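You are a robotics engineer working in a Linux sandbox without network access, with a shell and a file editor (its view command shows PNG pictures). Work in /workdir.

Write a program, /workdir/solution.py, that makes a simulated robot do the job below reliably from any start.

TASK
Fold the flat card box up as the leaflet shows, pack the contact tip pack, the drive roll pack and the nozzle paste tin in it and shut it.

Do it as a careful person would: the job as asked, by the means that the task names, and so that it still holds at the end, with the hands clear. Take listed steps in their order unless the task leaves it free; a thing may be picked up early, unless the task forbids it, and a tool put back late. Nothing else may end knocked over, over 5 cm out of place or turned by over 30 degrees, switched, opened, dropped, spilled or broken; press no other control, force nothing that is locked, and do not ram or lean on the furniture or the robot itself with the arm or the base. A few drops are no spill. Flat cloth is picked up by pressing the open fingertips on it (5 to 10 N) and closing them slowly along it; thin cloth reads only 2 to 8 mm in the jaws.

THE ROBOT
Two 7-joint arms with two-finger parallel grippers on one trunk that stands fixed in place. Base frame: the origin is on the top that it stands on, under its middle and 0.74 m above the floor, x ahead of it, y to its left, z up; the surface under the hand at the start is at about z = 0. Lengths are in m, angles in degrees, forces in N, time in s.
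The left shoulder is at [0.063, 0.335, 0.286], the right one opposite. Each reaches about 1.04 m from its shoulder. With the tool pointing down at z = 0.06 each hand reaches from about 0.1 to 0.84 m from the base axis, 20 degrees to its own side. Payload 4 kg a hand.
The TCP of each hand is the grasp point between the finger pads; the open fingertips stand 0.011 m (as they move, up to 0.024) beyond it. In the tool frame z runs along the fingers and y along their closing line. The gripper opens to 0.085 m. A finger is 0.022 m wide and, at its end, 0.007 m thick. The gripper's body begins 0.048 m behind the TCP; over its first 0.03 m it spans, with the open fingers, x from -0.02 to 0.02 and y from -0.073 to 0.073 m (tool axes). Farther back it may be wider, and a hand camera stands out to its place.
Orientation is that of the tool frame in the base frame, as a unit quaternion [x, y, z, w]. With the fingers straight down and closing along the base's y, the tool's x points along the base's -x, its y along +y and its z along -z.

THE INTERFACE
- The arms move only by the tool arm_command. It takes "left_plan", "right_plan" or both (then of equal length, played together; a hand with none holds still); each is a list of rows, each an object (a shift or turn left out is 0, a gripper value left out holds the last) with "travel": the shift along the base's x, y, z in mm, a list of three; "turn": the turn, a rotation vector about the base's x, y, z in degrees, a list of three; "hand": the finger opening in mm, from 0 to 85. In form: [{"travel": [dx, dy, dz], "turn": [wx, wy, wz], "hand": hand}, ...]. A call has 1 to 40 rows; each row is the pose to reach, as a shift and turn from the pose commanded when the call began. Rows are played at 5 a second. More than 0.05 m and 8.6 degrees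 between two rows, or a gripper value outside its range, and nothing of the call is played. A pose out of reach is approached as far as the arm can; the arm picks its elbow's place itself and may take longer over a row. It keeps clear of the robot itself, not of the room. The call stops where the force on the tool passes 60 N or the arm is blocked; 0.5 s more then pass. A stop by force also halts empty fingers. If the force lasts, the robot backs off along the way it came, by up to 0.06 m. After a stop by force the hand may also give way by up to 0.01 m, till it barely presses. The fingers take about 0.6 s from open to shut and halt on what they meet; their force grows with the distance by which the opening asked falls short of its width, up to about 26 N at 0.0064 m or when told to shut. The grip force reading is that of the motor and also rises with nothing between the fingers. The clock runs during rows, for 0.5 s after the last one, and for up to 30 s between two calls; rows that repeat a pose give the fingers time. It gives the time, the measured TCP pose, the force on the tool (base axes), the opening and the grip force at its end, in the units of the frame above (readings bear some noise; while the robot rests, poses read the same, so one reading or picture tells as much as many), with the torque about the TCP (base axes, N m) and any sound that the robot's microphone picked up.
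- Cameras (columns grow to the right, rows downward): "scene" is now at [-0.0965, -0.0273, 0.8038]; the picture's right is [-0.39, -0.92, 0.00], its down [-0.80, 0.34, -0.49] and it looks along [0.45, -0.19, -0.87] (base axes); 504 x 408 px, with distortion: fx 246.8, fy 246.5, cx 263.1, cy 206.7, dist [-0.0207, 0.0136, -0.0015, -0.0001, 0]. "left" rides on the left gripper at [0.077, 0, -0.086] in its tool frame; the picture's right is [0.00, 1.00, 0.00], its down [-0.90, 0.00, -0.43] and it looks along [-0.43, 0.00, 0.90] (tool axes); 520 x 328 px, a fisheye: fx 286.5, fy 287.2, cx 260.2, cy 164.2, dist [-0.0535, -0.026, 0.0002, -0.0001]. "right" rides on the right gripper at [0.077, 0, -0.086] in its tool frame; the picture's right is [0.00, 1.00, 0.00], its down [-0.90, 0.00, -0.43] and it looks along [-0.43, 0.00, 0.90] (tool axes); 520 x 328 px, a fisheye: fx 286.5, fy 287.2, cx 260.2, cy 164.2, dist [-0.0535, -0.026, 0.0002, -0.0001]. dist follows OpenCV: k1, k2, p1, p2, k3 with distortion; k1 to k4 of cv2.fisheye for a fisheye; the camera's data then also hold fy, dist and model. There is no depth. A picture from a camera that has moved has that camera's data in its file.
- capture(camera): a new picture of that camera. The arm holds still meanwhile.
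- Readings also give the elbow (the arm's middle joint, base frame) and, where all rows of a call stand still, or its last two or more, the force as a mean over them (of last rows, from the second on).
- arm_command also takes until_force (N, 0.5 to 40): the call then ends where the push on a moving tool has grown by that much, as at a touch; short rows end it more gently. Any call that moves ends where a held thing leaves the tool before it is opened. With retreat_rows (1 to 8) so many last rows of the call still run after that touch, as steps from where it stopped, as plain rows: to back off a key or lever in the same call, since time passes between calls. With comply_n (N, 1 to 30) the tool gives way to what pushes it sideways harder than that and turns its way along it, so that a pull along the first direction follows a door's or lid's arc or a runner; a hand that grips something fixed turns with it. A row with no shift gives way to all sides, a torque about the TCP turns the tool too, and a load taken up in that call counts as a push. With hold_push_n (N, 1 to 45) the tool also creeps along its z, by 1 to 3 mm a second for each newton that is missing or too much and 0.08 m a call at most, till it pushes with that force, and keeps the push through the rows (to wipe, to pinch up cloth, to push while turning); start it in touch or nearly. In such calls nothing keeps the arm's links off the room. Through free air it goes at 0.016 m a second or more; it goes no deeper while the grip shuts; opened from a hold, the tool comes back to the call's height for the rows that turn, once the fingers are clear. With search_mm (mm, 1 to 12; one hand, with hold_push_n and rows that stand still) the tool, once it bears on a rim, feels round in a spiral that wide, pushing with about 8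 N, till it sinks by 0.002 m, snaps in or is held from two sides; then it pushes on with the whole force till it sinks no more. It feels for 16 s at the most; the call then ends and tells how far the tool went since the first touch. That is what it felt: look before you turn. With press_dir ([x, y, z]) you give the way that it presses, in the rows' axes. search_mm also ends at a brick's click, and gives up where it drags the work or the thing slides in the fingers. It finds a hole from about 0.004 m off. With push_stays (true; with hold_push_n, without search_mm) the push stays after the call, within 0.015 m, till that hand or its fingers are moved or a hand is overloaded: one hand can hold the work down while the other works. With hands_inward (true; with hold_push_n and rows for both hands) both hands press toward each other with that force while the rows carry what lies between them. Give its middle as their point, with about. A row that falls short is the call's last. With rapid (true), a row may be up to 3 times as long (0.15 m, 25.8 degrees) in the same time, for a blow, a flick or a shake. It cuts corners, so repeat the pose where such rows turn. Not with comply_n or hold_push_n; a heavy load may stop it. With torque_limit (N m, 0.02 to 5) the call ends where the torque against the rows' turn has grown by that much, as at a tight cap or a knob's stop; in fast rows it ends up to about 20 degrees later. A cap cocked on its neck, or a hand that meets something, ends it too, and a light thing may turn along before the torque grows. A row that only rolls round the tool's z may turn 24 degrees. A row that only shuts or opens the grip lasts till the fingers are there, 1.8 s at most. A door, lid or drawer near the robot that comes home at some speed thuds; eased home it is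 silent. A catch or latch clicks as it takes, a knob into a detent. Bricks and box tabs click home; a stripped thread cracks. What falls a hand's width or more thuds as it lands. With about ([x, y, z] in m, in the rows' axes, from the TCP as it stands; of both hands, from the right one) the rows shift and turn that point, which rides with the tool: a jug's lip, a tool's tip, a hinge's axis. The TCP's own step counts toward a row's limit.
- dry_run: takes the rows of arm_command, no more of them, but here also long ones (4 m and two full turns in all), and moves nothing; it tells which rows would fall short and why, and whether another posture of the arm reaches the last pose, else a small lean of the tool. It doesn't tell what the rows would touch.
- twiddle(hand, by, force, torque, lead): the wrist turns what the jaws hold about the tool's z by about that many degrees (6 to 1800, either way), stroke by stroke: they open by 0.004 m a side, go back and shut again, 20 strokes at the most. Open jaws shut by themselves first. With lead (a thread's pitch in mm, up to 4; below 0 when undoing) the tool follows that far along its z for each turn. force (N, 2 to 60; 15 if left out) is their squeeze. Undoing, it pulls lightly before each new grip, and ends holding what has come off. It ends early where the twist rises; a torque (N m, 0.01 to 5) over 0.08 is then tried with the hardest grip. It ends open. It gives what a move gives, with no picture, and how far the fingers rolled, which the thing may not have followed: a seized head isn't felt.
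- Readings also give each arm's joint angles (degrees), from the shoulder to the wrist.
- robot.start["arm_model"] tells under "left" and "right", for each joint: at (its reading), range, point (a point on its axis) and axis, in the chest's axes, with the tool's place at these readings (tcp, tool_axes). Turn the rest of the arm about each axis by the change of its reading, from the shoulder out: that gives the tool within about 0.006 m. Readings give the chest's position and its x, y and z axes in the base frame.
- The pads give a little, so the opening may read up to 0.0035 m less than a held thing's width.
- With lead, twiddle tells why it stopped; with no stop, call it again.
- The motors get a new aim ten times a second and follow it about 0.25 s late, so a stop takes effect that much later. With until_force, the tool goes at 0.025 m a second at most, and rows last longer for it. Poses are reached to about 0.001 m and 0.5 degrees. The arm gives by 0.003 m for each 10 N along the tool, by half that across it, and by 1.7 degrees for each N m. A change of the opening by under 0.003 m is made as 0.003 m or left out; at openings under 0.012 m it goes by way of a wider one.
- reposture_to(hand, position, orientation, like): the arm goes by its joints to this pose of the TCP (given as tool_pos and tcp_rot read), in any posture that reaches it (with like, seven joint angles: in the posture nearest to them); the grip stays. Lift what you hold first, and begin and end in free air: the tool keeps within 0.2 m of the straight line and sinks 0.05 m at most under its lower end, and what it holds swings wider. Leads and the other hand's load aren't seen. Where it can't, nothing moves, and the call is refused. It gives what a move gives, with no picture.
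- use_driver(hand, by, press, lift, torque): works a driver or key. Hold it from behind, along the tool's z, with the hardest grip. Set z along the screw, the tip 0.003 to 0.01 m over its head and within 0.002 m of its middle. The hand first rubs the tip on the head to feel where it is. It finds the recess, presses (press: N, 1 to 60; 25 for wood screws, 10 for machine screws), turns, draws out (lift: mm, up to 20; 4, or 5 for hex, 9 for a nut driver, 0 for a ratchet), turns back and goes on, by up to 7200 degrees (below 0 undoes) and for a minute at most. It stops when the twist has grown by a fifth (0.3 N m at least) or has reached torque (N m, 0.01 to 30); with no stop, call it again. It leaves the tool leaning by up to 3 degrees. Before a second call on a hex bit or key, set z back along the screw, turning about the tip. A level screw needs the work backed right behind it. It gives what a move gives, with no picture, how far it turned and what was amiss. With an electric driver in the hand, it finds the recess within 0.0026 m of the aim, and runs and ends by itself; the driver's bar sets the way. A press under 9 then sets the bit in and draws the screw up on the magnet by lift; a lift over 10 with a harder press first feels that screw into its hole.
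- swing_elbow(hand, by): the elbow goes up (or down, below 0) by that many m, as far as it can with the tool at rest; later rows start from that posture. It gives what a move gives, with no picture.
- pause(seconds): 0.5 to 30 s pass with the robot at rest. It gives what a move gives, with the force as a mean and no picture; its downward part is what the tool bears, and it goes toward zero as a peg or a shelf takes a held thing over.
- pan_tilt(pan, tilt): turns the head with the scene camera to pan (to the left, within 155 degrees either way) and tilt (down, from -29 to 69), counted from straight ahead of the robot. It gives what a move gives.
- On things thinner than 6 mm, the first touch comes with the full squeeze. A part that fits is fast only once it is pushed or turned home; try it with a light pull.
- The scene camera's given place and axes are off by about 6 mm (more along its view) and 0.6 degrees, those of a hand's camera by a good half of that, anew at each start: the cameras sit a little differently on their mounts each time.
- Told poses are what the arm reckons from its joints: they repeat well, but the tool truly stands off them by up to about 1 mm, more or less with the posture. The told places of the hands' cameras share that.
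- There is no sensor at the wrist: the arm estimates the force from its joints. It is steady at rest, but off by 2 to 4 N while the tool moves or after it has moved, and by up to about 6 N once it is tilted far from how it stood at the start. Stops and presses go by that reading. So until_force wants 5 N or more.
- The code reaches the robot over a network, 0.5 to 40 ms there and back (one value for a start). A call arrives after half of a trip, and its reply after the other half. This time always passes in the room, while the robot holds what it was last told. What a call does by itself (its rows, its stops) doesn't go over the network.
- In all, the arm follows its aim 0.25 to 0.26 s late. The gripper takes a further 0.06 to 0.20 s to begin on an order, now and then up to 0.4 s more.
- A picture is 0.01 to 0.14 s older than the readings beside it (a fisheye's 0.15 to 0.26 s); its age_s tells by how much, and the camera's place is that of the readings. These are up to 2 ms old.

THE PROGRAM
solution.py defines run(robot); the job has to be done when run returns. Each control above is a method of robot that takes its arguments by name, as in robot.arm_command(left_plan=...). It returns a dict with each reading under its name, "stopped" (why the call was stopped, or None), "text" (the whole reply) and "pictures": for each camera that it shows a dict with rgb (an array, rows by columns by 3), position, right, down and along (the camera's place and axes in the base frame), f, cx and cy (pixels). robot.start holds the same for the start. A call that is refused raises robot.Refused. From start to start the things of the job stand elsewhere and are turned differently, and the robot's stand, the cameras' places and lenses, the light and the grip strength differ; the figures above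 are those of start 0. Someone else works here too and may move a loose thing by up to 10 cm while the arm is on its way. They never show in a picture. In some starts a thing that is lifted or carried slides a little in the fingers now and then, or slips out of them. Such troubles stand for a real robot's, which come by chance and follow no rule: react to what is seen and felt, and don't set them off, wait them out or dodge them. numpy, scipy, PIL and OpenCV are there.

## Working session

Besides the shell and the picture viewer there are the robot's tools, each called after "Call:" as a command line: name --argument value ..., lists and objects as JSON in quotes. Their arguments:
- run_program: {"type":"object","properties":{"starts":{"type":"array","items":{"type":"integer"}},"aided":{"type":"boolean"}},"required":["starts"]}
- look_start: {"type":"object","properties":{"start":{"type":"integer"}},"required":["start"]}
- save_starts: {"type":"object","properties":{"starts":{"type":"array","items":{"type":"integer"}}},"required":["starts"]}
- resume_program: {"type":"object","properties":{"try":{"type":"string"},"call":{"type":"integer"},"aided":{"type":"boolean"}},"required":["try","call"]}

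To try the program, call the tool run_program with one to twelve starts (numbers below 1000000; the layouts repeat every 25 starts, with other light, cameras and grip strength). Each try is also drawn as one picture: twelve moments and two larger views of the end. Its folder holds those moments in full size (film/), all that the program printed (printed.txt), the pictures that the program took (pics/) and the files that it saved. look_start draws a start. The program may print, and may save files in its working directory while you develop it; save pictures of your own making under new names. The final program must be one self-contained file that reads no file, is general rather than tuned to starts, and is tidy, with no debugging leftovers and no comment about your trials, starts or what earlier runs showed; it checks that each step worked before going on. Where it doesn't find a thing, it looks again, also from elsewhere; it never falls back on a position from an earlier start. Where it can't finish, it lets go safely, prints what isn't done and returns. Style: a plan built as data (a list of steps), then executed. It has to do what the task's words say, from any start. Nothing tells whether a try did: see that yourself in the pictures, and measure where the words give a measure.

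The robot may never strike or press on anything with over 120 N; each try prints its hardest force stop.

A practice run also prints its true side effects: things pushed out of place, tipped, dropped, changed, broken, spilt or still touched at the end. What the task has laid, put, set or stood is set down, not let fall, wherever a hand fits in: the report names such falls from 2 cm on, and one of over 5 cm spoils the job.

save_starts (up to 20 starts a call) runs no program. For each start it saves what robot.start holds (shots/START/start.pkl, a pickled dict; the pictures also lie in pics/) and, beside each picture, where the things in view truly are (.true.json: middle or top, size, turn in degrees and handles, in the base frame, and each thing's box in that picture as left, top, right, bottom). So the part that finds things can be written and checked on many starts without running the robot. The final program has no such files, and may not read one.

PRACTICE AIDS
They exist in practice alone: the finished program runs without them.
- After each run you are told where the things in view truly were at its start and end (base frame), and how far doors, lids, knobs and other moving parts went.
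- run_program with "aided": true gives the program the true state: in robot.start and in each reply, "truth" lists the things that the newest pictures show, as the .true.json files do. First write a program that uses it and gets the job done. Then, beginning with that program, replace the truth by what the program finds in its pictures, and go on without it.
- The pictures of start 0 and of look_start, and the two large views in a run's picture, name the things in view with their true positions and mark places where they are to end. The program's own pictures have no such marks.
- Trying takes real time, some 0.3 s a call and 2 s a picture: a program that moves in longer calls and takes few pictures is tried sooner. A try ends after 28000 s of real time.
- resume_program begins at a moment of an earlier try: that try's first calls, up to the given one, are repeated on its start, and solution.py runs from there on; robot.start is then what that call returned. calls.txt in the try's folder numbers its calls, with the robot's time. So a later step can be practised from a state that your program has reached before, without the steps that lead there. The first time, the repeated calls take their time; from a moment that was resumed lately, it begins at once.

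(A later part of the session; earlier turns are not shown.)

```bash
cd /workdir && cat src/a_geometry.py src/c_world.py src/e_rig.py
```

```text
"""Fold a flat mailer box, pack three spares in it and shut it.

Lengths are in mm and angles in degrees. A pose is a 4x4 matrix; that of a hand has its origin
at the tip of the shut fingers. The box frame lies under the middle of the box's floor, with y
toward the lid.
"""
import re
from contextlib import suppress
from dataclasses import dataclass, field, replace
from functools import cached_property
from itertools import compress, product

import cv2
import numpy as np
from scipy import linalg, ndimage, optimize
from scipy.spatial.transform import Rotation

X, Y, Z = np.eye(3)
HANDS = ("left", "right")
OTHER = {"left": "right", "right": "left"}


class Trouble(Exception):
    """A step did not go as it should."""


class OutOfReach(Trouble):
    """The robot would not go all the way."""


class NoRoute(Trouble):
    """No way through free air was found."""


# ---------------------------------------------------------------- geometry

def vec(*values):
    return np.array(values, float)


def norm(v):
    return np.sqrt(np.einsum("...i,...i", v, v))


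def unit(v):
    return v / norm(v)[..., None]


def cos_sin(angle):
    return np.cos(np.radians(angle)), np.sin(np.radians(angle))


def turn(axis, angle):
    return cv2.Rodrigues(unit(axis) * np.radians(angle))[0]


def pose(place, axes=np.eye(3)):
    result = np.eye(4)
    result[:3, :3], result[:3, 3] = axes, place
    return result


def flat_pose(x, y, yaw):
    return pose([x, y, 0], turn(Z, yaw))


def yaw_of(frame):
    return np.degrees(np.arctan2(frame[1, 0], frame[0, 0]))


def wrap(angle):
    return (angle + 180) % 360 - 180


def apply(frame, points):
    return points @ frame[:3, :3].T + frame[:3, 3]


def unapply(frame, points):
    return (points - frame[:3, 3]) @ frame[:3, :3]


def about(point, axis, angle):
    rotation = turn(axis, angle)
    return pose(point - rotation @ point, rotation)


def shifted(frame, shift):
    return pose(shift) @ frame


def upright(camera_side, toward=X, lean=0):
    """Axes of a hand that points down, with its wrist leaning `toward` a level direction."""
    return turn(np.cross(Z, toward), lean) @ np.column_stack([camera_side, np.cross(-Z, camera_side), -Z])


def between(first, last, share):
    spin = Rotation.from_matrix(last[:3, :3] @ first[:3, :3].T).as_rotvec()
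    return pose(first[:3, 3] + share * (last[:3, 3] - first[:3, 3]),
                Rotation.from_rotvec(share * spin).as_matrix() @ first[:3, :3])


def apart(first, last):
    """Distance and angle between two poses."""
    cosine = (np.trace(last[:3, :3] @ first[:3, :3].T) - 1) / 2
    return np.linalg.norm(last[:3, 3] - first[:3, 3]), np.degrees(np.arccos(np.clip(cosine, -1, 1)))


def placed(frames, points):
    """The points [m, 3] in each of the frames [n, 4, 4]."""
    return points @ np.swapaxes(frames[:, :3, :3], 1, 2) + frames[:, None, :3, 3]


def grid_frames(origin, xs, ys, yaws):
    """The origin, shifted and turned about itself in all combinations."""
    x, y, yaw = np.meshgrid(xs, ys, np.radians(yaws), indexing="ij")
    frames = np.tile(np.eye(4), x.shape + (1, 1))
    frames[..., :3, :3], frames[..., 0, 3], frames[..., 1, 3] = spin_matrix(yaw, 0, 1), x, y
    return origin @ frames


def spin_matrix(angle, i, j):
    """Rotations from one axis toward another, by angles in radians."""
    result = np.zeros(np.shape(angle) + (3, 3))
    result[..., 3 - i - j, 3 - i - j] = 1
    result[..., i, i] = result[..., j, j] = np.cos(angle)
    result[..., j, i] = np.sin(angle)
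    result[..., i, j] = -np.sin(angle)
    return result


def block_distance(points, frame, half):
    beyond = np.abs(unapply(frame, points)) - half
    largest = np.maximum(np.maximum(beyond[..., 0], beyond[..., 1]), beyond[..., 2])
    return norm(np.maximum(beyond, 0)) + np.minimum(largest, 0)


def rod_distance(points, start, end, radius):
    along, offset = end - start, points - start
    share = np.clip(offset @ along / (along @ along), 0, 1)
    return norm(offset - share[..., None] * along) - radius


# ---------------------------------------------------------------- the box and the room

CARD = 3.0
SIDE_X, EAR_Y, WALL_Y, WALL_HEIGHT, WALL_TOP = 86.5, 73.3, 76.6, 53.0, 7.0
LID_Y, FLAP_Y, WING_X, TUCK = 129.6, 273.0, 82.0, 45.0
INNER_EDGE, TAB = -188.0, 3.0


@dataclass
class Panel:
    parent: str
    hinge: np.ndarray    # a point of the crease, in the flat blank
    out: np.ndarray      # from the crease toward the free edge
    outline: np.ndarray


def blank_panels():
    def panel(parent, hinge, out, outline):
        return Panel(parent, vec(*hinge, CARD / 2), out, np.array([(*point, CARD / 2) for point in outline], float))

    def both_halves(half):
        return half + [(-x, y) for x, y in reversed(half)]

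    top, inner, edge = -WALL_Y - WALL_HEIGHT, -WALL_Y - WALL_HEIGHT - WALL_TOP, SIDE_X + WALL_HEIGHT
    panels = {
        "floor": panel(None, (0, 0), X, both_halves([(SIDE_X, -WALL_Y), (SIDE_X, WALL_Y)])),
        "front": panel("floor", (0, -WALL_Y), -Y, both_halves([(88, top), (88, -WALL_Y)])),
        "top": panel("front", (0, top), -Y, both_halves([(83.2, inner), (83.2, top)])),
        "inner": panel("top", (0, inner), -Y, both_halves([(80.3, INNER_EDGE), (83.2, inner)])),
        "back": panel("floor", (0, WALL_Y), Y, both_halves([(88, WALL_Y), (88, LID_Y)])),
        "lid": panel("back", (0, LID_Y), Y, both_halves([(WING_X, LID_Y), (WING_X, FLAP_Y)])),
        "flap": panel("lid", (0, FLAP_Y), Y, both_halves([(77.6, FLAP_Y), (65.5, FLAP_Y + TUCK)]))}
    for sx in (1, -1):
        panels["side", sx] = panel("floor", (sx * SIDE_X, 0), sx * X, [
            (sx * SIDE_X, -EAR_Y), (sx * edge, -EAR_Y), (sx * edge, EAR_Y), (sx * SIDE_X, EAR_Y)])
        for sy in (1, -1):
            panels["ear", sx, sy] = panel(("side", sx), (sx * SIDE_X, sy * EAR_Y), sy * Y, [
                (sx * x, sy * y) for x, y in ((89.5, EAR_Y), (137.7, EAR_Y), (137.7, 113.5), (128, 132.7), (89.5, 132.7))])
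        panels["wing", sx] = panel("lid", (sx * WING_X, 200), sx * X, [
            (sx * x, y) for x, y in ((82, 135), (97, 141.5), (113, 159), (127, 185), (127, 248.5), (82, 267))])
    return panels


def slab_planes(outline):
    """The faces of a convex panel as outward normals and offsets, repeated to a fixed number."""
    normals = unit(np.cross(np.roll(outline, -1, 0) - outline, Z))
    normals *= np.sign(((outline - outline.mean(0)) * normals).sum(1))[:, None]
    return np.resize(np.vstack([(*Z, CARD), (*-Z, 0), np.column_stack([normals, (normals * outline).sum(1)])]), (8, 4))


PANELS = blank_panels()
PANEL_PLANES = np.array([slab_planes(panel.outline) for panel in PANELS.values()])


def panel_frames(angles):
    """For each panel, what takes a point of the flat blank to its place in the box frame."""
    frames = {None: np.eye(4)}
    for name, panel in PANELS.items():
        frames[name] = frames[panel.parent] @ about(panel.hinge, np.cross(panel.out, Z), angles.get(name, 0))
    return frames


def panel_blocks(angles):
    frames, blocks = panel_frames(angles), []
    for name, panel in PANELS.items():
        low, high = panel.outline.min(0), panel.outline.max(0)
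        blocks.append((frames[name] @ pose((low + high) / 2), (high - low + CARD * Z) / 2))
    return blocks


def card_points(angles, spacing=14):
    """Points along the outlines of all panels, in the box frame."""
    frames, points = panel_frames(angles), []
    for name, panel in PANELS.items():
        for a, b in zip(panel.outline, np.roll(panel.outline, -1, 0)):
            points.append(apply(frames[name], np.linspace(a, b, int(np.linalg.norm(b - a) / spacing) + 1, endpoint=False)))
    return np.vstack(points)


LEAFLET_FACE = np.array([(-210, -96.5, 0), (210, -96.5, 0), (210, 56, 265), (-210, 56, 265)], float)
LEAFLET_PLANES = np.array([(1, 0, 0, 210), (-1, 0, 0, 210), (0, 0, 1, 266), (0, -1, 0, 96.5), (0, 1, 0, 96.5),
                           (0, -0.867, 0.499, 84), (0, 0.989, 0.151, 97)])
TRUNK_RODS = [(vec(0, 0, -50), vec(0, 0, 40), 56), (vec(-15, 0, 100), vec(-170, 0, 780), 37),
              (vec(-170, 0, 800), vec(-97, 0, 800), 90)] + [(top * vec(1, 1, 0), top, 52) for top in SHOULDER.values()]
TRUNK_BALLS = np.array([(*point, radius) for start, end, radius in TRUNK_RODS[:2] + TRUNK_RODS[3:] + [(vec(0, 0, 85), vec(70, 0, 85), 32)]
                        for point in np.linspace(start, end, int(norm(end - start) / 30) + 1) if point[2] > 20])
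TRUNK_PLATE = (pose([-25, 0, 85]), vec(120, 32, 16))


@dataclass
class Scene:
    """What is known of the bench and the things on it."""
    bench: np.ndarray = None         # its frame, with y toward the back wall
    bench_half: np.ndarray = None
    leaflet: np.ndarray = None
    box: np.ndarray = None
    angles: dict = field(default_factory=dict)
    items: dict = field(default_factory=dict)

    def inset(self, points):
        """How far inside the bench's edges the points are."""
        local = np.abs(unapply(self.bench, points))
        return np.minimum(self.bench_half[0] - local[..., 0], self.bench_half[1] - local[..., 1])

    def distance(self, points, card=False):
        """From the points to the trunk, the back wall, the leaflet and the items. Flat card slides under the trunk."""
        gaps = [rod_distance(points, *rod) for rod in TRUNK_RODS] + [block_distance(points, *TRUNK_PLATE)]
        if card:
            gaps = [np.where(points[..., 2] < CARD, 99, np.min(gaps, 0))]
        rail = np.interp(points[..., 2], (140, 190, 260, 310), (8, 45, 45, 8))
        gaps.append(self.bench_half[1] - rail - unapply(self.bench, points)[..., 1])
        local = unapply(self.leaflet, points)
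        gaps.append(np.max([local @ plane[:3] - plane[3] for plane in LEAFLET_PLANES], 0))
        gaps += [ITEMS[name].distance(points, frame) for name, frame in self.items.items()]
        return np.min(gaps, 0)

    def box_distance(self, points):
        local = unapply(self.box, points)
        return np.min([block_distance(local, *block) for block in panel_blocks(self.angles)], 0)


@dataclass
class Item:
    size: np.ndarray
    tint: tuple    # weights of warmth and greenness, and the least that their sum is on its coloured parts
    round: bool = False
    bright_from: float = 0    # below this height it mirrors the table

    def distance(self, points, frame):
        if self.round:
            local = unapply(frame, points)
            return np.maximum(norm(local[..., :2]) - self.size[0] / 2, local[..., 2] - self.size[2])
        return block_distance(points, frame, self.size * vec(.5, .5, 1))


ITEMS = {"contact tip pack": Item(vec(62, 42, 18), (-1, -1, 0.62)),
         "drive roll pack": Item(vec(75, 40, 18), (-0.1, 1, 0.18)),
         "nozzle paste tin": Item(vec(50, 50, 19), (0.05, -1, 0.13), True, 12)}


# ---------------------------------------------------------------- driving the robot

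MOST_GIVE = 28     # an arm that lags its aim by much more counts as blocked


class Rig:
    """The robot in this program's units, with the poses last commanded."""

    def __init__(self, robot):
        self.robot, self.reading = robot, robot.start
        self.aim = {hand: self.measured(hand) for hand in HANDS}
        self.heard = ""

    def measured(self, hand):
        axes = Rotation.from_quat(self.reading[hand + "_tcp_rot"]).as_matrix()
        return pose(1000 * np.array(self.reading[hand + "_tool_pos"]) + TCP_TO_TIP * axes[:, 2], axes)

    def force(self, hand):
        return np.array(self.reading[hand + "_contact_force"])

    def opening(self, hand):
        return 1000 * self.reading[hand + "_gripper_width"]

    def is_holding(self, hand):
        return self.opening(hand) > 12 and self.reading[hand + "_finger_force"] > 8

    def posture(self, hand):
        return nearest_posture(hand, self.aim[hand], np.array(self.reading[hand + "_joint angles"]))

    def body(self, hand):
        return body_balls(hand, self.posture(hand), self.opening(hand))

    def call(self, control, **arguments):
        try:
            return getattr(self.robot, control)(**arguments)
        except self.robot.Refused as refusal:
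            self.aim = {hand: self.measured(hand) for hand in HANDS}
            raise Trouble(f"the robot refused: {refusal}") from None

    def take(self, reply, hands=(), may_stop=False):
        self.reading = reply
        self.heard += " ".join(re.findall("heard:(.*)", reply["text"]))
        log_reply(self, reply)
        if reply["stopped"] or "out of reach" in reply["text"]:
            self.aim.update({hand: self.measured(hand) for hand in (HANDS if reply["stopped"] else hands)})
            if not reply["stopped"]:
                raise OutOfReach("a pose was out of reach")
            if not may_stop:
                raise Trouble(f"the arm {reply['stopped']}")

    def rows(self, hand, waypoints, step):
        """Poses and openings, one for each row; a waypoint is a pose or a pose with an opening."""
        rows, last = [], self.aim[hand]
        for waypoint in waypoints:
            target, opening = waypoint if isinstance(waypoint, tuple) else (waypoint, None)
            distance, angle = apart(last, target)
            count = max(1, int(np.ceil(max(distance / step, angle / 8) - 1e-6)))
            rows += [(between(last, target, (k + 1) / count), opening) for k in range(count)]
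            last = target
        return rows

    def play(self, plans, step=30, carrying=False, **options):
        """Moves the hands together, each through its waypoints."""
        rows = {hand: self.rows(hand, waypoints, step) for hand, waypoints in plans.items()}
        first, count = 0, max(map(len, rows.values()))
        while first < count:
            arguments = {}
            for hand, all_rows in rows.items():
                begin, plan = self.aim[hand], []
                for k in range(first, min(first + 40, count)):
                    target, opening = all_rows[min(k, len(all_rows) - 1)]
                    spin = Rotation.from_matrix(target[:3, :3] @ begin[:3, :3].T).as_rotvec()
                    plan.append({"travel": ((target - begin) @ vec(0, 0, -TCP_TO_TIP, 1))[:3].tolist(),
                                 "turn": np.degrees(spin).tolist()})
                    if opening is not None:
                        plan[-1]["hand"] = float(opening)
                arguments[hand + "_plan"], self.aim[hand] = plan, target
            reply = self.call("arm_command", **arguments, **options)
            let_go, idle = re.search(r"row (\d+).*held thing left", reply["stopped"] or ""), {
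                hand: [self.aim[hand]] for hand in HANDS if hand not in plans}
            self.take(reply, plans, "until_force" in options or (let_go and not carrying))
            if let_go:
                if idle:
                    self.play(idle, 8)
                remaining = {hand: all_rows[min(first + int(let_go[1]) - 1, len(all_rows) - 1):] for hand, all_rows in rows.items()}
                return self.play(remaining, step + 1, **options)
            if reply["stopped"]:
                return
            first += 40

    def move(self, hand, *waypoints, **options):
        self.play({hand: waypoints}, **options)

    def push(self, hand, *waypoints, limit=20):
        """Moves the hand slowly against card, which should give way before the force grows by the limit."""
        self.move(hand, *waypoints, step=8, until_force=limit)
        if self.reading["stopped"]:
            raise Trouble("the card did not give way")

    def nudge(self, hand, shift, **options):
        self.move(hand, shifted(self.aim[hand], shift), **options)

    def grip(self, hand, opening):
        self.move(hand, (self.aim[hand], opening))

    def wait(self, seconds):
        self.take(self.call("pause", seconds=seconds))

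    def loaded(self, hand, target, force):
        """The pose to ask for so that the fingertips push with that force when they are at the target."""
        give = compliance(hand, self.posture(hand)) @ force
        return shifted(target, give * min(1, MOST_GIVE / max(norm(give), 1)))

    def bear(self, hand, target, force, leeway):
        """Pushes with the force from about the target on, till the fingertips go no further. Gives their pose."""
        direction, here = unit(force), target
        for _ in range(6):
            self.move(hand, self.loaded(hand, here, force), step=5)
            further = (self.measured(hand) - here)[:3, 3] @ direction
            here = shifted(here, further * direction)
            log_bear(self, hand, further, force)
            if abs((here - target)[:3, 3] @ direction) > leeway:
                break
            if abs(further) < 1:
                return here
        raise Trouble("the hand found nothing to bear on where it should be")

    def insist(self, hand):
        """Makes up for how far the arm gives under its load."""
        target = self.aim[hand][:3, 3]
        for _ in range(3):
            missing = target - self.measured(hand)[:3, 3]
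            if np.linalg.norm(missing) < 1 or np.linalg.norm(self.force(hand)) > 24:
                break
            self.nudge(hand, missing)

    def travel(self, hand, goal, scene, attempts=600):
        """Takes the arm to the posture through free air; False if there is no route."""
        if np.abs(goal - self.posture(hand)).max() < 0.5:
            return True
        for caution in (15, 40, 65):
            router = Router(hand, scene, self.opening(hand), self.body(OTHER[hand]), caution)
            route = router.route(self.posture(hand), goal, attempts)
            if route is None:
                break
            with suppress(OutOfReach):
                for joints in router.strides(route):
                    self.stride(hand, joints)
                return True
        return False

    def stride(self, hand, joints):
        """Goes by the joints; where the robot won't, as it is close to the other arm, by rows along the same path."""
        path = forward(hand, np.linspace(self.posture(hand), joints, 9))[0]
        try:
            reply = self.call(
                "reposture_to", hand=hand, position=(apply(path[-1], -TCP_TO_TIP * Z) / 1000).tolist(),
                orientation=Rotation.from_matrix(path[-1, :3, :3]).as_quat().tolist(), like=joints.tolist())
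        except Trouble:
            log('   by rows', hand)
            return self.move(hand, *path[1:])
        self.aim[hand] = path[-1]
        self.take(reply, [hand])
        log_stride(self, hand, joints)
```

```bash
cd /workdir && cat src/g_ops.py
```

```text
# ---------------------------------------------------------------- ways to work on the box

def crease_frame(name, slide=0):
    """On the table under a crease of the flat blank, with x toward the panel's free edge."""
    panel = PANELS[name]
    along = np.cross(Z, panel.out)
    return pose(panel.hinge * vec(1, 1, 0) + slide * along, np.column_stack([panel.out, along, Z]))


def tip_extent(axes, direction):
    """Half the extent of the shut fingertips in a direction."""
    return 11 * abs(axes[:, 0] @ direction) + 7 * abs(axes[:, 1] @ direction)


def stances(camera_sides, leans=(0, -12, 12, -24, 24)):
    """Hand axes for work on a crease along y, each with its cost."""
    return [(upright(side, Y, lean), abs(lean) / 160) for side in camera_sides for lean in leans]


def raised_blocks(states):
    """The blocks of all panels that stand off the table in any of the states."""
    blocks = {frame.round().tobytes(): (frame, half) for angles in states for frame, half in panel_blocks(angles) if frame[2, 2] < 0.99}
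    return list(blocks.values())


def clear_ways(ways, poses, blocks, margin):
    """Those of the ways whose poses [way, pose, 4, 4] keep the hand clear of the blocks."""
    balls, room = hand_balls(poses, np.array([[way.opening] for way in ways], float)), np.full(len(ways), np.inf)
    for block in blocks:
        room = np.minimum(room, (block_distance(balls, *block) - HAND_BALLS[:, 3]).min((1, 2)))
    return [way for way, clear in zip(ways, room > margin) if clear]


def holding_ways(xs, ys, states, leans=(12, 26, 40)):
    """Ways to press the card down with shut fingers, clear of the panels in all of the states."""
    ways = []
    for lean, bearing, spin in product(leans, range(0, 360, 45), range(0, 360, 90)):
        axes = upright(turn(Z, bearing + spin) @ X, turn(Z, bearing) @ X, lean)
        for x, y in product(xs, ys):
            down = pose([x, y, CARD + tip_extent(axes, Z)], axes)
            ways.append(Way(np.array([shifted(down, 75 * Z), down]), cost=lean / 300))
    poses = np.array([[shifted(way.poses[1], rise * Z) for rise in (0, 30)] for way in ways])
    return clear_ways(ways, poses, raised_blocks(states), 5)


def viewing_ways(point, nearest):
    """Ways to aim a hand's camera at a point from well above."""
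    ways = []
    for (lean, bearing), spin, distance in product(
            [(0, 0), *product((20, 40, 60), range(0, 360, 45))], range(0, 360, 30), (nearest, nearest + 120)):
        axes = upright(turn(Z, spin) @ X, turn(Z, bearing) @ X, lean)
        sight = axes @ LENS_AXIS
        place = point - distance * sight - axes @ LENS_PLACE
        if place[2] > 130:
            ways.append(Way(pose(place, axes)[None], 85, 1 + sight[2] + (distance - nearest) / 900))
    return ways


def lifting_ways(name, length, slides, keys, opening=0):
    ways = []
    for slide, (axes, cost) in product(slides, stances((Y, -Y))):
        frame = crease_frame(name, slide)
        poses = [frame @ pose([out, 0, up], turn(Y, sum(lean)) @ axes) for out, up, *lean in [(length + 14, 80), (length + 14, 3)] + keys]
        ways.append(Way(np.array(poses), opening, cost + abs(slide) / 600, {"frame": frame, "axes": axes}))
    return ways


class Stroke:
    """Poses of the working hand in the plane across a crease."""

    def __init__(self, way, box):
        self.frame, self.axes = box @ way.detail["frame"], way.detail["axes"]
        self.out = self.frame[:3, 0]

    def at(self, out, up, opening=0, lean=0):
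        """The back of the inner finger is `out` from the crease and its tip `up`; the wrist leans outward."""
        tilt = turn(Y, lean)
        axes = tilt @ self.axes
        place = vec(out, 0, up + tip_extent(self.axes, Z)) + (tip_extent(self.axes, X) + opening / 2) * tilt[:, 0] + tip_retreat(opening) * axes[:, 2]
        return self.frame @ pose(place, axes), opening


class PadStroke(Stroke):
    """The same for the pad of the outer finger; the hand leans so that the inner finger clears flat card."""

    def at(self, out, up, opening=70, lean=5):
        cosine, sine = cos_sin(lean)
        return super().at(out - (7 + opening) * cosine, up + (14 + opening) * sine, opening, lean)


def arc(stroke, centre, radius, angles):
    cosine, sine = cos_sin(angles)
    return [stroke.at(out, up) for out, up in zip(centre[0] + radius * cosine, centre[1] + radius * sine)]


def tip_up(rig, hand, stroke, crease, length, first, last):
    """Lifts a panel from one angle to another by friction on its edge, so that it stays ajar for a finger to get behind."""
    edge, height = vec(crease, 0) + length * np.array(cos_sin(first))
    rig.move(hand, stroke.at(edge + 7, 8))
    table = rig.bear(hand, stroke.at(edge + 7, 0)[0], -4 * Z, 6)
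    stroke.frame = shifted(stroke.frame, table[:3, 3] - stroke.at(edge + 7, 0)[0][:3, 3])
    rig.move(hand, rig.loaded(hand, stroke.at(edge + 1, 0)[0], -2 * stroke.out - 2 * Z), step=4)
    caught = rig.bear(hand, stroke.at(edge, 0)[0], -15 * stroke.out - 3 * Z, 9)
    off = (caught - stroke.at(edge, 0)[0])[:3, 3] @ stroke.out
    angles, centre = first + (last - first) * np.linspace(0, 1, 18) ** 1.3, (crease + min(off, -1.5), -height)
    radials = [cosine * stroke.out + sine * Z for cosine, sine in zip(*cos_sin(angles))]
    rig.move(hand, *[rig.loaded(hand, point, -np.interp(a, (20, 55), (15, 10)) * radial)
                     for (point, _), a, radial in zip(arc(stroke, centre, length, angles), angles, radials)], step=14)
    log('   tip up',round(first),'off',round(off,1),'table',round(stroke.frame[2,3],1),'top force',round(rig.force(hand)@radials[-1],1))
    rig.move(hand, *arc(stroke, centre, length + vec(3, 8, 10), first + (last - first) * vec(.9, .65, .4)), step=14)
    rig.move(hand, stroke.at(crease + length + 14, 40), stroke.at(crease + length + 14, 80))


def fold_over(rig, hand, stroke, length, angle, dwell):
    """Sweeps a panel that stands ajar far past upright and holds it there, so that it springs back to upright."""
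    def on_face(a):
        cosine, sine = cos_sin(a)
        return stroke.at((length - 14) * cosine + 1.5 * sine, 1.5 + (length - 14) * sine - 1.5 * cosine)

    rig.move(hand, stroke.at(length + 9, 25), stroke.at(length + 7, 2.5), step=15)
    rig.move(hand, *arc(stroke, (0, -11), length - 1.5, np.arange(18, 86, 8)), *map(on_face, np.linspace(92, angle, 8)), step=8)
    rig.insist(hand)
    rig.wait(dwell)
    log('   overfold',rig.force(hand),(rig.measured(hand)-on_face(angle)[0])[:3,3]@stroke.frame[:3,:3])
    rig.move(hand, *map(on_face, np.linspace(angle, 80, 5)[1:]), stroke.at(22, 32), stroke.at(22, 80))


def ear_ways(sx, sy):
    """The shut fingers sweep an ear in by its foot, open and squeeze it flat against the side, and then pinch the side upright."""
    ways = []
    for side, (outward, endward, cost) in product((Y, -Y), ((18, 0, 0), (18, 12, .03), (18, 24, .12), (24, -8, .15))):
        def at(out, along, up, lean=2):
            axes = turn(Y, lean) @ upright(side, sx * sy * Y, endward)
            return crease_frame(("side", sx)) @ pose([out, sx * sy * (EAR_Y + along), up + 11 * abs(axes[2, 0])], axes)

        def sweep(angle, opening=0):
            (cosine, sine), late = cos_sin(angle), np.clip((angle - 35) / 30, 0, 1)
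            radius = 46 - 4 * late
            return at(9 - radius * sine - 7 * late + opening / 2, 12.5 + radius * cosine, 11 + 13 * late,
                      outward + (2 - outward) * late), opening

        shut, astride = (at(-2, -34, 26), 0), at(-0.5, -36, 26, -1)
        moves = [
            [(at(74, 42, 75, outward), 0), at(54, 42, 12, outward)],
            [sweep(angle) for angle in range(-39, 66, 13)],
            [sweep(65, opening) for opening in (14, 28, 42, 56, 64, 64)],
            [sweep(80, 64), sweep(90, 64), at(-8, 2, 25)] + [(at(out, along, 26), opening) for out, along, opening in (
                (-14, -4, 52), (-15, -12, 48), (-14, -20, 42), (-10, -27, 30), (-6, -32, 16))] + [shut, shut, shut],
            [(at(-2, -34, 26), 36), at(-2, -34, 26), at(-8, -36, 36), *[at(-21, -36, 36)] * 4, at(-8, -36, 50), at(-2, -36, 66)],
            [at(0, -36, 66), astride, *[(astride, 0)] * 4, *[(astride, 30)] * 2, at(0, -36, 85)]]
        keys = [moves[0][0][0], moves[0][1], sweep(45)[0], sweep(90, 64)[0], shut[0], moves[-1][-1]]
        ways.append(Way(np.array(keys), 40, cost, {"moves": moves}))
    return ways


def carried(frame, waypoints):
    return [(frame @ point[0], point[1]) if isinstance(point, tuple) else frame @ point for point in waypoints]


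def fold_ear(rig, hand, way, box):
    for k, waypoints in enumerate(way.detail["moves"]):
        rig.move(hand, *carried(box, waypoints), step=30 if k == 0 else 12)


def pinching_ways(walls):
    """Ways to take hold of a raised wall from above."""
    ways = []
    for name, slide, (axes, cost) in product(walls, (0, -25, 25), stances((Y, -Y), (0, -15, 15, -30, 30))):
        grip = crease_frame(name, slide) @ pose([-3.5 * (name == "front"), 0, 24 + tip_extent(axes, Z)], axes)
        ways.append(Way(np.array([shifted(grip, 62 * Z), grip]), 45, cost + abs(slide) / 500))
    return ways


# Strokes on the front wall, as (out, up, opening, lean); those that iron its top crease give the force in place of the opening.
SWING_UP = [(20, 80), (-12, 86), (-30, 80), (10, 88), (50, 90, 0, 8)]
STAND_UP = [(out, up, 0, 24) for out, up in ((84, 46), (62, 26), (42, 24), (26, 39), (10, 46), (1, 48), (1, 64), (-7, 66))]
IRON = [(-9, 66, (5, 9), 24), (-11, 62, (12, 21), 24), (-12, 59.5, (11, 24), 22), (-12, 55, (3, 28), 4)]
GATHER = [(-16, 59), (-17, 60, 24), (-17, 60, 48), (-17, 60, 70), (-17, 59, 70, 20), (-18, 59, 54, 20), (-24, 58, 44, 20), (-38, 54, 46, 16)]
ROLL_DOWN = [(-47, 49, 48, 13), (-51, 45, 50, 12), (-49, 36, 45, 6), (-45, 28, 43), (-41, 21, 42, -7), (-37, 16, 39, -12),
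             (-31, 15, 33, -13), (-27, 15, 29, -13)]
SQUEEZE = [(-25, 16, 26, -12), (-23, 16, 22, -11), (-21, 17, 20, -8), (-18, 18, 15, -4), (-15.5, 20, 10, 0)]


def swing_front(rig, hand, stroke):
    """Gets behind the inner wall where it stands ajar and swings the whole front up, which then stays half way."""
    rig.move(hand, stroke.at(118, 6))
    rig.move(hand, stroke.at(103, 6), *arc(stroke, (0, -20), 96, np.arange(20, 66, 5)), step=8)
    rig.move(hand, *[stroke.at(*point) for point in SWING_UP], step=12)


def iron_top(rig, hand, stroke):
    """Stands the front wall up and presses its narrow top flat. Else the inner wall's crease may take all of the bend."""
    rig.move(hand, stroke.at(84, 84, 0, 16))
    rig.push(hand, *[stroke.at(*point) for point in STAND_UP])
    rig.move(hand, *[rig.loaded(hand, stroke.at(out, up, 0, lean)[0], -inward * stroke.out - down * Z)
                     for out, up, (inward, down), lean in IRON], step=4)
    rig.wait(3)
    peek('ironed',('front','top','inner','side'))


def lock_front(rig, hand, stroke):
    """Rolls the inner wall down over the ears and pinches it till both tabs click into the floor; tells whether they did."""
    def astride(up, opening):
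        return stroke.at(-10.5 - opening / 2, up, opening)

    rig.heard = ""
    rig.push(hand, *[stroke.at(*point) for point in GATHER + ROLL_DOWN], limit=24)
    rig.move(hand, *[(stroke.at(*point)[0], 0) for point in SQUEEZE], step=8)
    peek('squeezed',('front','top','inner','side'))
    for opening, push in ((7, 11), (4, 22), (7, 16)):
        pressed = rig.loaded(hand, astride(18, opening)[0], -push * Z)
        rig.move(hand, *[astride(20, opening)] * 4, pressed, pressed, step=3)
        log('   lock', opening, round(rig.opening(hand), 1), rig.force(hand), rig.heard)
        if rig.heard.count("click") >= 2:
            break
        rig.move(hand, *[astride(18, 15)] * 2, astride(20, 15))
    rig.move(hand, *[astride(18, 30)] * 2, astride(85, 30))
    return rig.heard.count("click") >= 2


def lid_point(back, lid, radius):
    """Where a point of the lid is, out from the back wall's crease and up, for the angles of the two creases."""
    return WALL_HEIGHT * np.array(cos_sin(back)) + radius * np.array(cos_sin(back + lid))


def raise_back(rig, hand, pad):
    """Takes hold of the lid by its raised flap, stands the back wall upright by it and lays the lid down again."""
    def held(back, lid, longer=0, higher=0):
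        return pad.at(*lid_point(back, lid, FLAP_Y - LID_Y + longer) + (0, 22 + higher), 0, 0)[0]

    crease = FLAP_Y - WALL_Y
    rig.move(hand, *[pad.at(crease + 48, 70, 70, 8)] * 2, pad.at(crease + 48, 8, 70, 8), step=20)
    rig.move(hand, *[pad.at(crease + out, *rest) for out, *rest in ((33, 8, 60, 8), (24, 15, 48, 7), (14, 20, 32, 5), (5, 22, 16, 2))],
             *[(held(0, 0), 0)] * 4, step=6)
    peek('gripped')
    if rig.opening(hand) < 1.2:
        raise Trouble("the fingers missed the lid's flap")
    rig.move(hand, *[held(*angles) for angles in np.vstack([np.linspace((2, 8), (14, 56), 6), np.linspace((22, 52), (90, 22), 9)])],
             held(90, 22, 1), held(90, 22, 1))
    peek('upright')
    rig.move(hand, *[held(*angles, -1) for angles in np.linspace((80, 22), (30, 15), 7)],
             *[held(*angles, 0, 5) for angles in np.linspace((25, 12), (0, 0), 5)])
    rig.move(hand, *[pad.at(crease + 41, 60, 70, 0)] * 3, pad.at(crease + 45, 140, 70, 0))


def on_lid(back, lid, radius=52):
    """A point of the lid's outer face, out from the back wall's crease and up."""
    return lid_point(back, lid, radius) + CARD / 2 * np.array(cos_sin(back + lid - 90))


# The finger lifts the lid by its end and slides down it while it is upright. From there it drags the back wall
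# up first, for the wings would land on the ears if the lid came over before that.
LIFT_LID = [on_lid(back, lid, FLAP_Y - LID_Y + 1.5) - (0, 27) for back, lid in np.linspace((7, 9), (50, 38), 10)]
PUSH_OVER = [(*on_lid(back, lid, radius), 0, lean) for back, lid, radius, lean in (
    (50, 40, 118, 8), (50, 40, 105, 24), (48, 42, 50, 24), (62, 32, 51, 20), (76, 35, 52, 10), (90, 40, 52, 0), (90, 47, 52, 0), (90, 54, 52, 0))]
ON_LEDGE, OFF_LEDGE = (-5.6, 58.5, 0, 24), [(6, 64, 0, 24), (22, 80, 0, 16), (24, 86, 0, 8)]
TUCK_IN = [(out, up, 0, 8) for out, up in ((10, 84), (2, 76), (-6, 68), (-11, 63), (-13, 61), (-13, 61))]


def pushing_ways():
    ways = []
    for axes, cost in stances((X, -X), (0, -14, 14, -26, 26)):
        way = Way(None, 0, cost, {"frame": crease_frame("back"), "axes": axes})
        keys = [(215, 110), (212, 20), LIFT_LID[4], LIFT_LID[-1], PUSH_OVER[2], PUSH_OVER[-1], on_lid(90, 90)]
        ways.append(replace(way, poses=np.array([Stroke(way, np.eye(4)).at(*key)[0] for key in keys])))
    return ways


def tucking_ways():
    """Ways to rest the fingertips on the double front wall, from where they can go on to tuck the flap in."""
    ways = []
    for axes, cost in stances((X,), (0, -12, 12, -22, 22)):
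        way = Way(None, 0, cost, {"frame": crease_frame("front"), "axes": axes})
        keys = [(-5.6, 104, 0, 24), ON_LEDGE, OFF_LEDGE[-1], TUCK_IN[-1]]
        ways.append(replace(way, poses=np.array([Stroke(way, np.eye(4)).at(*key)[0] for key in keys])))
    return ways


def shut_lid(rig, hand, stroke, tuck):
    """One hand pushes the lid over and down while the other holds the tray and then guides the flap in."""
    def press(angles, force=0):
        rig.push(hand, *[rig.loaded(hand, stroke.at(*on_lid(90, lid))[0], -force * Z) for lid in angles])

    holder = OTHER[hand]
    rig.move(hand, *[stroke.at(*point) for point in [(212, 20)] + LIFT_LID], step=12)
    peek('lifted')
    rig.push(hand, *[stroke.at(*point) for point in PUSH_OVER[:3]])
    peek('slid')
    rig.push(hand, *[stroke.at(*point) for point in PUSH_OVER[3:6]])
    peek('swung')
    rig.push(hand, *[stroke.at(*point) for point in PUSH_OVER[6:]])
    peek('over')
    rig.move(holder, *[tuck.at(*point) for point in OFF_LEDGE], step=10)
    press((58, 63))
    rig.move(holder, *[tuck.at(*point) for point in TUCK_IN], step=6)
    peek('tucked')
    press(range(66, 82, 3), 3)
    peek('in')
    rig.move(holder, tuck.at(0, 62, 0, 8), tuck.at(30, 75, 0, 12))
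    peek('let go')
    press((83, 86, 88, 90, 90), 4)
    peek('home')
    rig.wait(5)


def grasp(lean, height):
    """The pose of a hand that holds an item across its width, in the item's frame."""
    axes = upright(X, X, lean)
    return pose(vec(0, 0, height + 11 * abs(axes[2, 0])) + 8 * axes[:, 2] * vec(1, 1, 0), axes)


class PackingJob(Job):
    """Takes an item from where it lies to one of some places, given in the box frame with their costs."""
    LEANS = (0, -12, 12, -24, 24)

    def __init__(self, name, places, shape, scene):
        item, rise = ITEMS[name], 80 * Z
        self.room = replace(scene, items={other: frame for other, frame in scene.items.items() if other != name})

        def ways(frames, yaws, opening):
            frames = [(frame @ flat_pose(0, 0, yaw), cost) for (frame, cost), yaw in product(frames, yaws)]
            return [Way(np.array([shifted(frame @ grasp(lean, 3), rise), frame @ grasp(lean, 3)]), opening, cost + abs(lean) / 100,
                        {"lean": lean, "item": frame}) for (frame, cost), lean in product(frames, self.LEANS)]

        picks = [way for spare, cost in ((24, 0), (12, 0.2)) for way in ways(
            [(scene.items[name], cost)], range(0, 360, 30 if item.round else 180), item.size[1] + spare)]
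        places = ways(places, (0, 180), item.size[1] + 8)
        self.picks = {hand: rate(hand, picks, np.eye(4), self.room) for hand in HANDS}
        super().__init__(clear_ways(places, np.array([way.poses for way in places]), raised_blocks([shape]), -3), [], [shape],
                         hands=tuple(hand for hand in HANDS if self.picks[hand]))

    def choose(self, box, scene):
        best, blocks = Choice(), [(box @ frame, half) for frame, half in raised_blocks([scene.angles])]
        for hand in self.hands:
            picks = clear_ways(self.picks[hand], np.array([way.poses for way in self.picks[hand]]), blocks, 0)
            for place, pick in product(rate(hand, self.works, box, self.room), picks):
                merit = min(place.merit, pick.merit + 0.4) + 0.1 * pick.merit
                if place.detail["lean"] == pick.detail["lean"] and merit > best.merit:
                    best = Choice(replace(pick, detail={**pick.detail, "place": place}), None, merit)
        return best


def slide_by_wall(rig, hand, grip, start, goal):
    rig.move(hand, shifted(start @ grip, 62 * Z), start @ grip)
    rig.grip(hand, 0)
    rig.move(hand, *[between(start, goal, share) @ grip for share in np.linspace(0, 1, 13)[1:]], step=15)
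    rig.grip(hand, 30)
    rig.nudge(hand, 62 * Z)


def drag_flat(rig, hand, grip, start, goal):
    rig.move(hand, shifted(start @ grip, 6 * Z))
    rig.bear(hand, start @ grip, -16 * Z, 12)
    rig.nudge(hand, (goal - start)[:3, 3], step=8)
    rig.nudge(hand, 80 * Z)
```

```bash
cd /workdir && cat src/h_cell.py src/f3_eyes.py
```

```text
# ---------------------------------------------------------------- getting box and hands into place

class Cell:
    """The robot at its bench."""

    def __init__(self, robot):
        self.rig, self.scene = Rig(robot), Scene()
        self.eyes = Eyes(self.rig, self.scene)
        self.shape = {}      # the angles that the steps done so far are meant to leave
        self.packed = {}     # the items in the box, in the box frame
        # Each hand first looks at the blank from two sides, which shows how its camera sits.
        self.first_looks = [(hand, None) for hand in HANDS]

    def lift(self, hand, height=80):
        """Takes the load off the hand and raises it clear of the box."""
        here = self.rig.measured(hand)
        if here[2, 3] < height - 5:
            self.rig.move(hand, here, shifted(here, 5 * Z), shifted(here, (height - here[2, 3]) * Z), step=15)

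    def park(self, hand, bodies):
        """Takes the arm to the nearest resting place on its own side that is well clear of the bodies."""
        side = np.sign(SHOULDER[hand][1])
        rests = [Way(pose(SHOULDER[hand] * vec(1, 1, 0) + turn(Z, side * bearing) @ vec(radius, 0, 0) + height * Z,
                          upright(turn(Z, side * bearing + spin) @ X))[None], 85)
                 for radius, height, bearing, spin in product((240, 330, 450), (200, 340), range(-100, 141, 20), range(0, 360, 90))]
        postures = np.array([way.joints[0] for way in rate(hand, rests, np.eye(4), self.scene) if way.merit > 0.8])
        gap = body_gap(body_balls(hand, postures, 85), np.concatenate([bodies, self.rig.body(OTHER[hand])[None]])).min(1)
        cost = norm((postures - self.rig.posture(hand)) * Router.WEIGHTS) + 3 * np.maximum(100 - gap, 0)
        for _ in range(6):
            posture = postures[cost.argmin()]
            if self.rig.travel(hand, posture, self.scene, 400):
                return
            cost += np.maximum(120 - 2 * norm((postures - posture) * Router.WEIGHTS), 0)
        raise NoRoute(f"the {hand} arm has no way to a resting place")

    def go(self, *ways):
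        """Takes the arms to where their ways begin; an arm that has none gets out of the way."""
        for hand in HANDS:
            self.lift(hand)
        for attempt in range(3):
            with suppress(NoRoute):
                if attempt == 2:
                    self.stand_clear()
                for way in ways[::-1] if attempt or len(ways) == 1 else ():
                    other, bodies = OTHER[way.hand], body_balls(way.hand, way.joints, way.opening)
                    if attempt or body_gap(bodies, self.rig.body(other)[None]).min() < 45:
                        self.park(other, bodies)
                for order in (ways, ways[::-1])[:len(ways)]:
                    if all(self.rig.travel(way.hand, way.joints[0], self.scene, 1500 if attempt else 300) for way in order):
                        return
        raise NoRoute("there is no free route for the arms")

    def stand_clear(self):
        """Takes both arms away from where they are, and out of the head's sight of the box."""
        for hand in HANDS:
            with suppress(OutOfReach):
                self.lift(hand, 170)
        sight = [] if self.scene.box is None else [np.linspace(HEAD, apply(self.scene.box, y * Y), len(BALL_RADII)) for y in (-90, 200)]
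        waiting = list(HANDS)
        for hand in HANDS + HANDS[:1]:
            if hand in waiting:
                with suppress(NoRoute):
                    self.park(hand, np.array(sight or [self.rig.body(hand)]))
                    waiting.remove(hand)

    def view(self, point, distance, hands=HANDS, unlike=None):
        """Takes a hand to where its camera looks down on the point, turned away from an earlier view; gives the way."""
        ways = viewing_ways(point, distance)
        if unlike:
            ways = [replace(way, cost=way.cost + 0.6 * way.poses[0][:3, 0] @ unlike.poses[0][:3, 0]) for way in ways]
        way = best_single(ways, np.eye(4), self.scene, hands)
        if way:
            self.go(way)
            self.rig.grip(way.hand, way.opening)
        return way

    def take_stock(self):
        """Looks for all that is not known well enough to go on."""
        eyes = self.eyes
        if eyes.lost:
            if eyes.panorama:
                self.stand_clear()
            eyes.survey()
        while self.first_looks:
            hand, unlike = self.first_looks[0]
            way = self.view(apply(self.scene.box, 65 * Y), 330, [hand], unlike)
            self.first_looks[:1] = [(hand, way)] if way and not unlike else []
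            eyes.panorama.append(eyes.watch_box([hand])[0])
            if not self.first_looks:
                eyes.sharpen()
        if eyes.handled:
            eyes.watch_box(HANDS)
        for name in ITEMS:
            if name not in self.scene.items and name not in self.packed:
                self.search(name)

    def search(self, name):
        """Looks for the item with the head, and with the hands' cameras wherever the bench has not been seen bare."""
        self.eyes.look_round()
        if self.eyes.note_items(self.eyes.panorama, [name]):
            return
        for point in self.eyes.likely_places(name):
            way = self.view(point, 330)
            if way and self.eyes.spot_item(name, point, [way.hand]):
                return
        raise Trouble(f"the {name} is nowhere to be seen")

    def inspect(self, creases):
        """Looks at the panels of these creases from close by and from several sides, as long as one is in doubt."""
        way = None
        for _ in range(3):
            name = next((name for name in creases if name in self.eyes.unseen), None)
            if name:
                middle = apply(self.scene.box @ panel_frames(self.scene.angles)[name], PANELS[name].outline.mean(0))
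                log('   inspect', short(name))
                way = self.view(middle, 270, unlike=way)
                self.eyes.watch_box(HANDS)

    def grips(self):
        """Ways to take hold of the box for a slide, and whether they can turn it."""
        walls = [name for name in (("side", 1), ("side", -1), "front") if name in self.shape]
        return (pinching_ways(walls), True) if walls else (holding_ways((0,), (30, 55), [], (0, 12, 26)), False)

    def slide(self, goal):
        grips, pinch = self.grips()
        way = find_slide(self.scene.box, goal, grips, self.scene)
        if way is None:
            raise Trouble("the box cannot be slid to its place")
        log('slide', way.hand, round(way.merit, 2), unapply(self.scene.box, goal[:3, 3])[:2], round(wrap(yaw_of(goal) - yaw_of(self.scene.box))), 'pinch' if pinch else 'DRAG')
        self.go(way)
        self.rig.grip(way.hand, way.opening)
        self.eyes.watch_box([way.hand], within=12)
        (slide_by_wall if pinch else drag_flat)(self.rig, way.hand, way.detail["grip"], self.scene.box, goal)
        self.scene.box = goal
        self.eyes.doubt(shift=10 if pinch else 40, yaw=3 if pinch else 8)
        self.eyes.watch_box([way.hand])

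    def prepare(self, steps, later, choosy):
        """Picks one of the steps and how to do it. If none goes well where the box lies, slides it.

        A choosy search leaves out cramped places and awkward postures."""
        jobs, least = [step.job(self.shape, self.scene) for step in steps], 0.3 if choosy else FAIR
        for wanted in (GOOD, 0.3, least, least, least):
            choices = [job.choose(self.scene.box, self.scene) for job in jobs]
            step, choice = max(zip(steps, choices), key=lambda option: option[1].merit)
            if choice.merit > wanted or not jobs[0].moves_with_box:
                break
            shape = {name: angle for done in [self.shape] + [step.result for step in steps] for name, angle in done.items()}
            slides = Stations(self.scene, *self.grips()).find(
                jobs, [step.job(shape, self.scene) for step in later], max(choice.merit + 0.12, least), 28 * choosy)
            if not slides:
                break
            for slide in slides:
                self.slide(slide.detail["goal"])
            choice = Choice()
        if choice.merit < least:
            return step, Choice()
        log('choice', step, round(choice.merit, 2), choice.work.hand, choice.work.poses[1][:3, 3], choice.work.poses[1][:3, 2], *(['hold', choice.hold.poses[1][:3, 3], choice.hold.poses[1][:3, 2]] if choice.hold else []))
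        return step, choice

    def take_hold(self, choice, force):
        """Brings both hands over the box, looks at it once more and presses it down with one of them."""
        rig, hold = self.rig, choice.hold
        self.go(hold, choice.work)
        rig.play({hand: [(rig.aim[hand], 0)] for hand in HANDS if rig.opening(hand) > 2} or {hold.hand: [rig.aim[hold.hand]]})
        self.eyes.watch_box(HANDS, within=12)
        rig.move(hold.hand, self.scene.box @ hold.poses[0], shifted(self.scene.box @ hold.poses[1], 6 * Z))
        rig.bear(hold.hand, self.scene.box @ hold.poses[1], -force * Z, 12)

    def let_go(self):
        """Frees both hands from whatever they touch or pinch. One that is in the other's way gets a second turn."""
        for hand in HANDS + HANDS[:1]:
            with suppress(Trouble):
                if 1 < self.rig.opening(hand) < 15:
                    self.rig.move(hand, self.rig.measured(hand), (self.rig.measured(hand), 30))
                self.lift(hand)




# ---------------------------------------------------------------- keeping track of things

HEAD = vec(-120, 0, 800)


class Eyes:
    """Keeps the scene up to date from the cameras."""

    def __init__(self, rig, scene):
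        self.rig, self.scene, self.tracker = rig, scene, Tracker(scene)
        self.loose = set()     # creases that have been folded and are free to swing
        self.unseen = {}       # creases that have been worked and not seen since, with their angles before
        self.lost = True       # whether the box has to be looked for afresh
        self.handled = False   # whether it has been handled since the last look
        self.faced, self.panorama = None, []

    def picture(self, camera):
        hiding = {hand: np.r_[:10] if hand == camera else np.r_[:len(BALL_RADII)] for hand in HANDS}
        balls = np.vstack([np.column_stack([self.rig.body(hand), BALL_RADII])[hiding[hand]] for hand in HANDS] + [TRUNK_BALLS])
        balls = np.vstack([balls] + [(*self.rig.aim[hand][:3, 3], 42) for hand in HANDS if self.rig.is_holding(hand)])
        reply = self.rig.call("capture", camera=camera)
        log_picture(self, camera, reply)
        return View(self.tracker.cameras[camera], reply["pictures"][camera], balls[:, :3], balls[:, 3] + 3)

    def turn_head(self, pan, tilt):
        self.rig.take(self.rig.call("pan_tilt", pan=float(np.clip(pan, -150, 150)), tilt=float(min(tilt, 68))))

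    def look(self, point, hands):
        """Pictures from the hands and from the head, which turns toward the point."""
        if self.faced is None or norm(point - self.faced) > 150:
            x, y, z = point - HEAD
            self.turn_head(np.degrees(np.arctan2(y, x)), np.degrees(np.arctan2(-z, np.hypot(x, y))))
            self.faced = point
        self.rig.wait(0.5)
        return [self.picture(camera) for camera in (*hands, "scene")]

    def look_round(self):
        self.faced, self.panorama = None, []
        for pan in (-144, -72, 0, 72, 144):
            self.turn_head(pan, 58)
            self.rig.wait(0.5)
            self.panorama.append(self.picture("scene"))

    def survey(self):
        """Finds the bench, the leaflet, the box and those items that the head can see."""
        scene = self.scene
        self.look_round()
        if scene.bench is None:
            scene.bench, scene.bench_half = find_bench(self.panorama)
            scene.leaflet = find_leaflet(self.panorama, scene.bench, scene.bench_half - 90, 40)
        self.note_items(self.panorama, [name for name in ITEMS if scene.box is None])
        self.place_box_afresh()

    def sharpen(self):
        """Goes over the first pictures again, once it is known how the cameras sit."""
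        self.scene.leaflet = find_leaflet(self.panorama, self.scene.leaflet, (24, 24), 5)
        self.note_items(self.panorama)

    def doubt(self, shift, yaw, expected=()):
        """Takes note that the box has been handled, and of the angles that this was meant to leave."""
        self.handled, self.tracker.spread = True, self.tracker.widened(shift, yaw, dict.fromkeys(self.loose, 3.5))
        for name in expected:
            self.unseen.setdefault(name, self.scene.angles.get(name, 0))
            self.tracker.settle(name, expected[name], 3)
            self.loose.add(name)

    def lock(self, angles):
        """Takes note of creases that are now held at known angles."""
        for name, angle in angles.items():
            self.tracker.settle(name, angle, 0.6)
            self.unseen.pop(name, None)
            self.loose.discard(name)

    def trial(self, views, box, expected, shift, creases):
        """A fit that begins with a search over the whole range of the creases, given with their earlier angles."""
        guesses = [{**expected, **{name: before + share * (expected[name] - before) for name, before in creases.items()}}
                   for share in np.linspace(1, 0, 9 if creases else 1)]
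        angles, leads = max(guesses, key=lambda angles: agreement(views, box, angles) + 2 * CLEAR_LEAD * (angles is guesses[0])), {}
        for name in sorted(creases, key=CREASES.index):
            angles[name], leads[name] = scan_crease(views, box, angles, name, 360)
        spread = self.tracker.widened(shift, shift / 4, {name: 3 if lead > CLEAR_LEAD else 8 for name, lead in leads.items()})
        return self.tracker.fit(views, box, angles, spread), leads

    def trials(self, views, boxes, shifts):
        """Rounds of fits from these places, which take ever less for granted."""
        expected = self.scene.angles
        doubtful = {**{name: expected[name] for name in self.loose}, **self.unseen}
        for shift, creases in [(shift, self.unseen) for shift in shifts] + [(6, doubtful)]:
            yield [self.trial(views, box, expected, shift, creases) for box in boxes]
        if self.unseen:
            rough = [rough_fit(views, box, expected, list(self.unseen)) for box in boxes]
            yield [self.trial(views, box, angles, 4, {name: angles[name] for name in doubtful}) for box, angles in rough]

    def locate(self, views, boxes, shifts):
        """Takes over the best fit of the box to the views; the box is lost if none matches them."""
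        fits = []
        for trials in self.trials(views, boxes, shifts):
            fits += trials
            fit, leads = max(fits, key=lambda trial: trial[0].match - 0.003 * len(trial[1]))
            if fit.match > 0.88:
                break
        self.lost = fit.match < 0.8
        if not self.lost:
            self.tracker.adopt(fit)
            for name in leads:
                angle, lead = scan_crease(views, fit.box, fit.angles, name, 18)
                self.tracker.settle(name, angle, 2 if lead > CLEAR_LEAD else 8)
                if min(lead, leads[name] + 2) > CLEAR_LEAD:
                    self.unseen.pop(name, None)
        log_leads(self, leads, fit)
        log_box(self, f'{len(boxes)}x{len(fits)//len(boxes)}')

    def place_box_afresh(self):
        """Finds the box in the head's pictures, whichever way round it lies."""
        views = sorted(self.panorama, key=lambda view: -view.at(view.card, bench_points(self.scene, 20)).sum())[:2]
        self.locate(views, find_box(views, self.scene), [12])
        self.handled = True
        if self.lost:
            raise Trouble("the box does not look as it should")

    def watch_box(self, hands, within=np.inf):
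        """Sees where the box is and how it is folded; it is a setback if it is not within so much of where it was."""
        before = self.scene.box
        views, self.handled = self.look(apply(before, 60 * Y), hands), False
        self.locate(views, [before], [1.5, 12])
        if self.lost or apart(before, self.scene.box) @ vec(1, 2) > within:
            raise Trouble("the box is not where it was")
        self.check_items(views)
        return views

    def note_items(self, views, names=ITEMS):
        """Looks for the items all over the bench; gives those that it finds."""
        found = {name: find_item(views, self.scene, name, bench_points(self.scene, 8, 14)) for name in names}
        found = {name: frame for name, frame in found.items() if frame is not None}
        self.scene.items.update(found)
        log_items(self, found)
        return found

    def check_items(self, views):
        """Forgets an item's place if the table is bare there, and looks for it again."""
        for name, frame in list(self.scene.items.items()):
            if max(view.at(-view.kind, apply(frame, item_points(ITEMS[name], -9, 9))).mean() for view in views) > 0.75:
                del self.scene.items[name]
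                log('   gone', name)
                self.note_items(views, [name])

    def spot_item(self, name, point, hands):
        return name in self.note_items(self.look(point, hands), [name])

    def watch_item(self, name, hand, within):
        """How the item's place differs from what was known, as a shift and turn; it is a setback if that is much."""
        before = self.scene.items.pop(name)
        if not self.spot_item(name, before[:3, 3], [hand]):
            raise Trouble(f"the {name} is no longer there")
        now = self.scene.items[name]
        spin = 0 if ITEMS[name].round else (yaw_of(now) - yaw_of(before) + 90) % 180 - 90
        if apart(before, now)[0] > within or abs(spin) > 20:
            raise Trouble(f"the {name} is not where it was")
        return flat_pose(*now[:2, 3], yaw_of(before) + spin) @ np.linalg.inv(before)

    def item_in_box(self, name):
        """The item's frame in the box frame, if it is seen to lie in the box."""
        box = self.scene.box
        found = find_item(self.look(box[:3, 3], HANDS), self.scene, name, apply(box, patch(*[np.arange(-64, 65, 8)] * 2, 17)))
        return None if found is None else np.linalg.inv(box) @ found

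    def likely_places(self, name):
        """Where the head saw most of the item's colour, then the middles of the parts of the bench that it did not see bare."""
        scene, spots = self.scene, bench_points(self.scene, 10, 9)
        spots = spots[(scene.distance(spots) > 15) & (scene.inset(spots) > 30)]
        tint = np.max([view.at(item_tint(view, name) * ~blind_pixels(view, scene), spots) for view in self.panorama], 0)
        places = [spots[tint.argmax()]]
        spots = spots[(np.max([view.at(-view.kind, spots) for view in self.panorama], 0) < 0.5) & (scene.box_distance(spots) > 20)][::2]
        while len(spots) and len(places) < 9:
            near = norm(spots[:, None] - spots) < 170
            cluster = near[near.sum(1).argmax()]
            places.append(spots[cluster].mean(0))
            spots = spots[~cluster]
        return places
```

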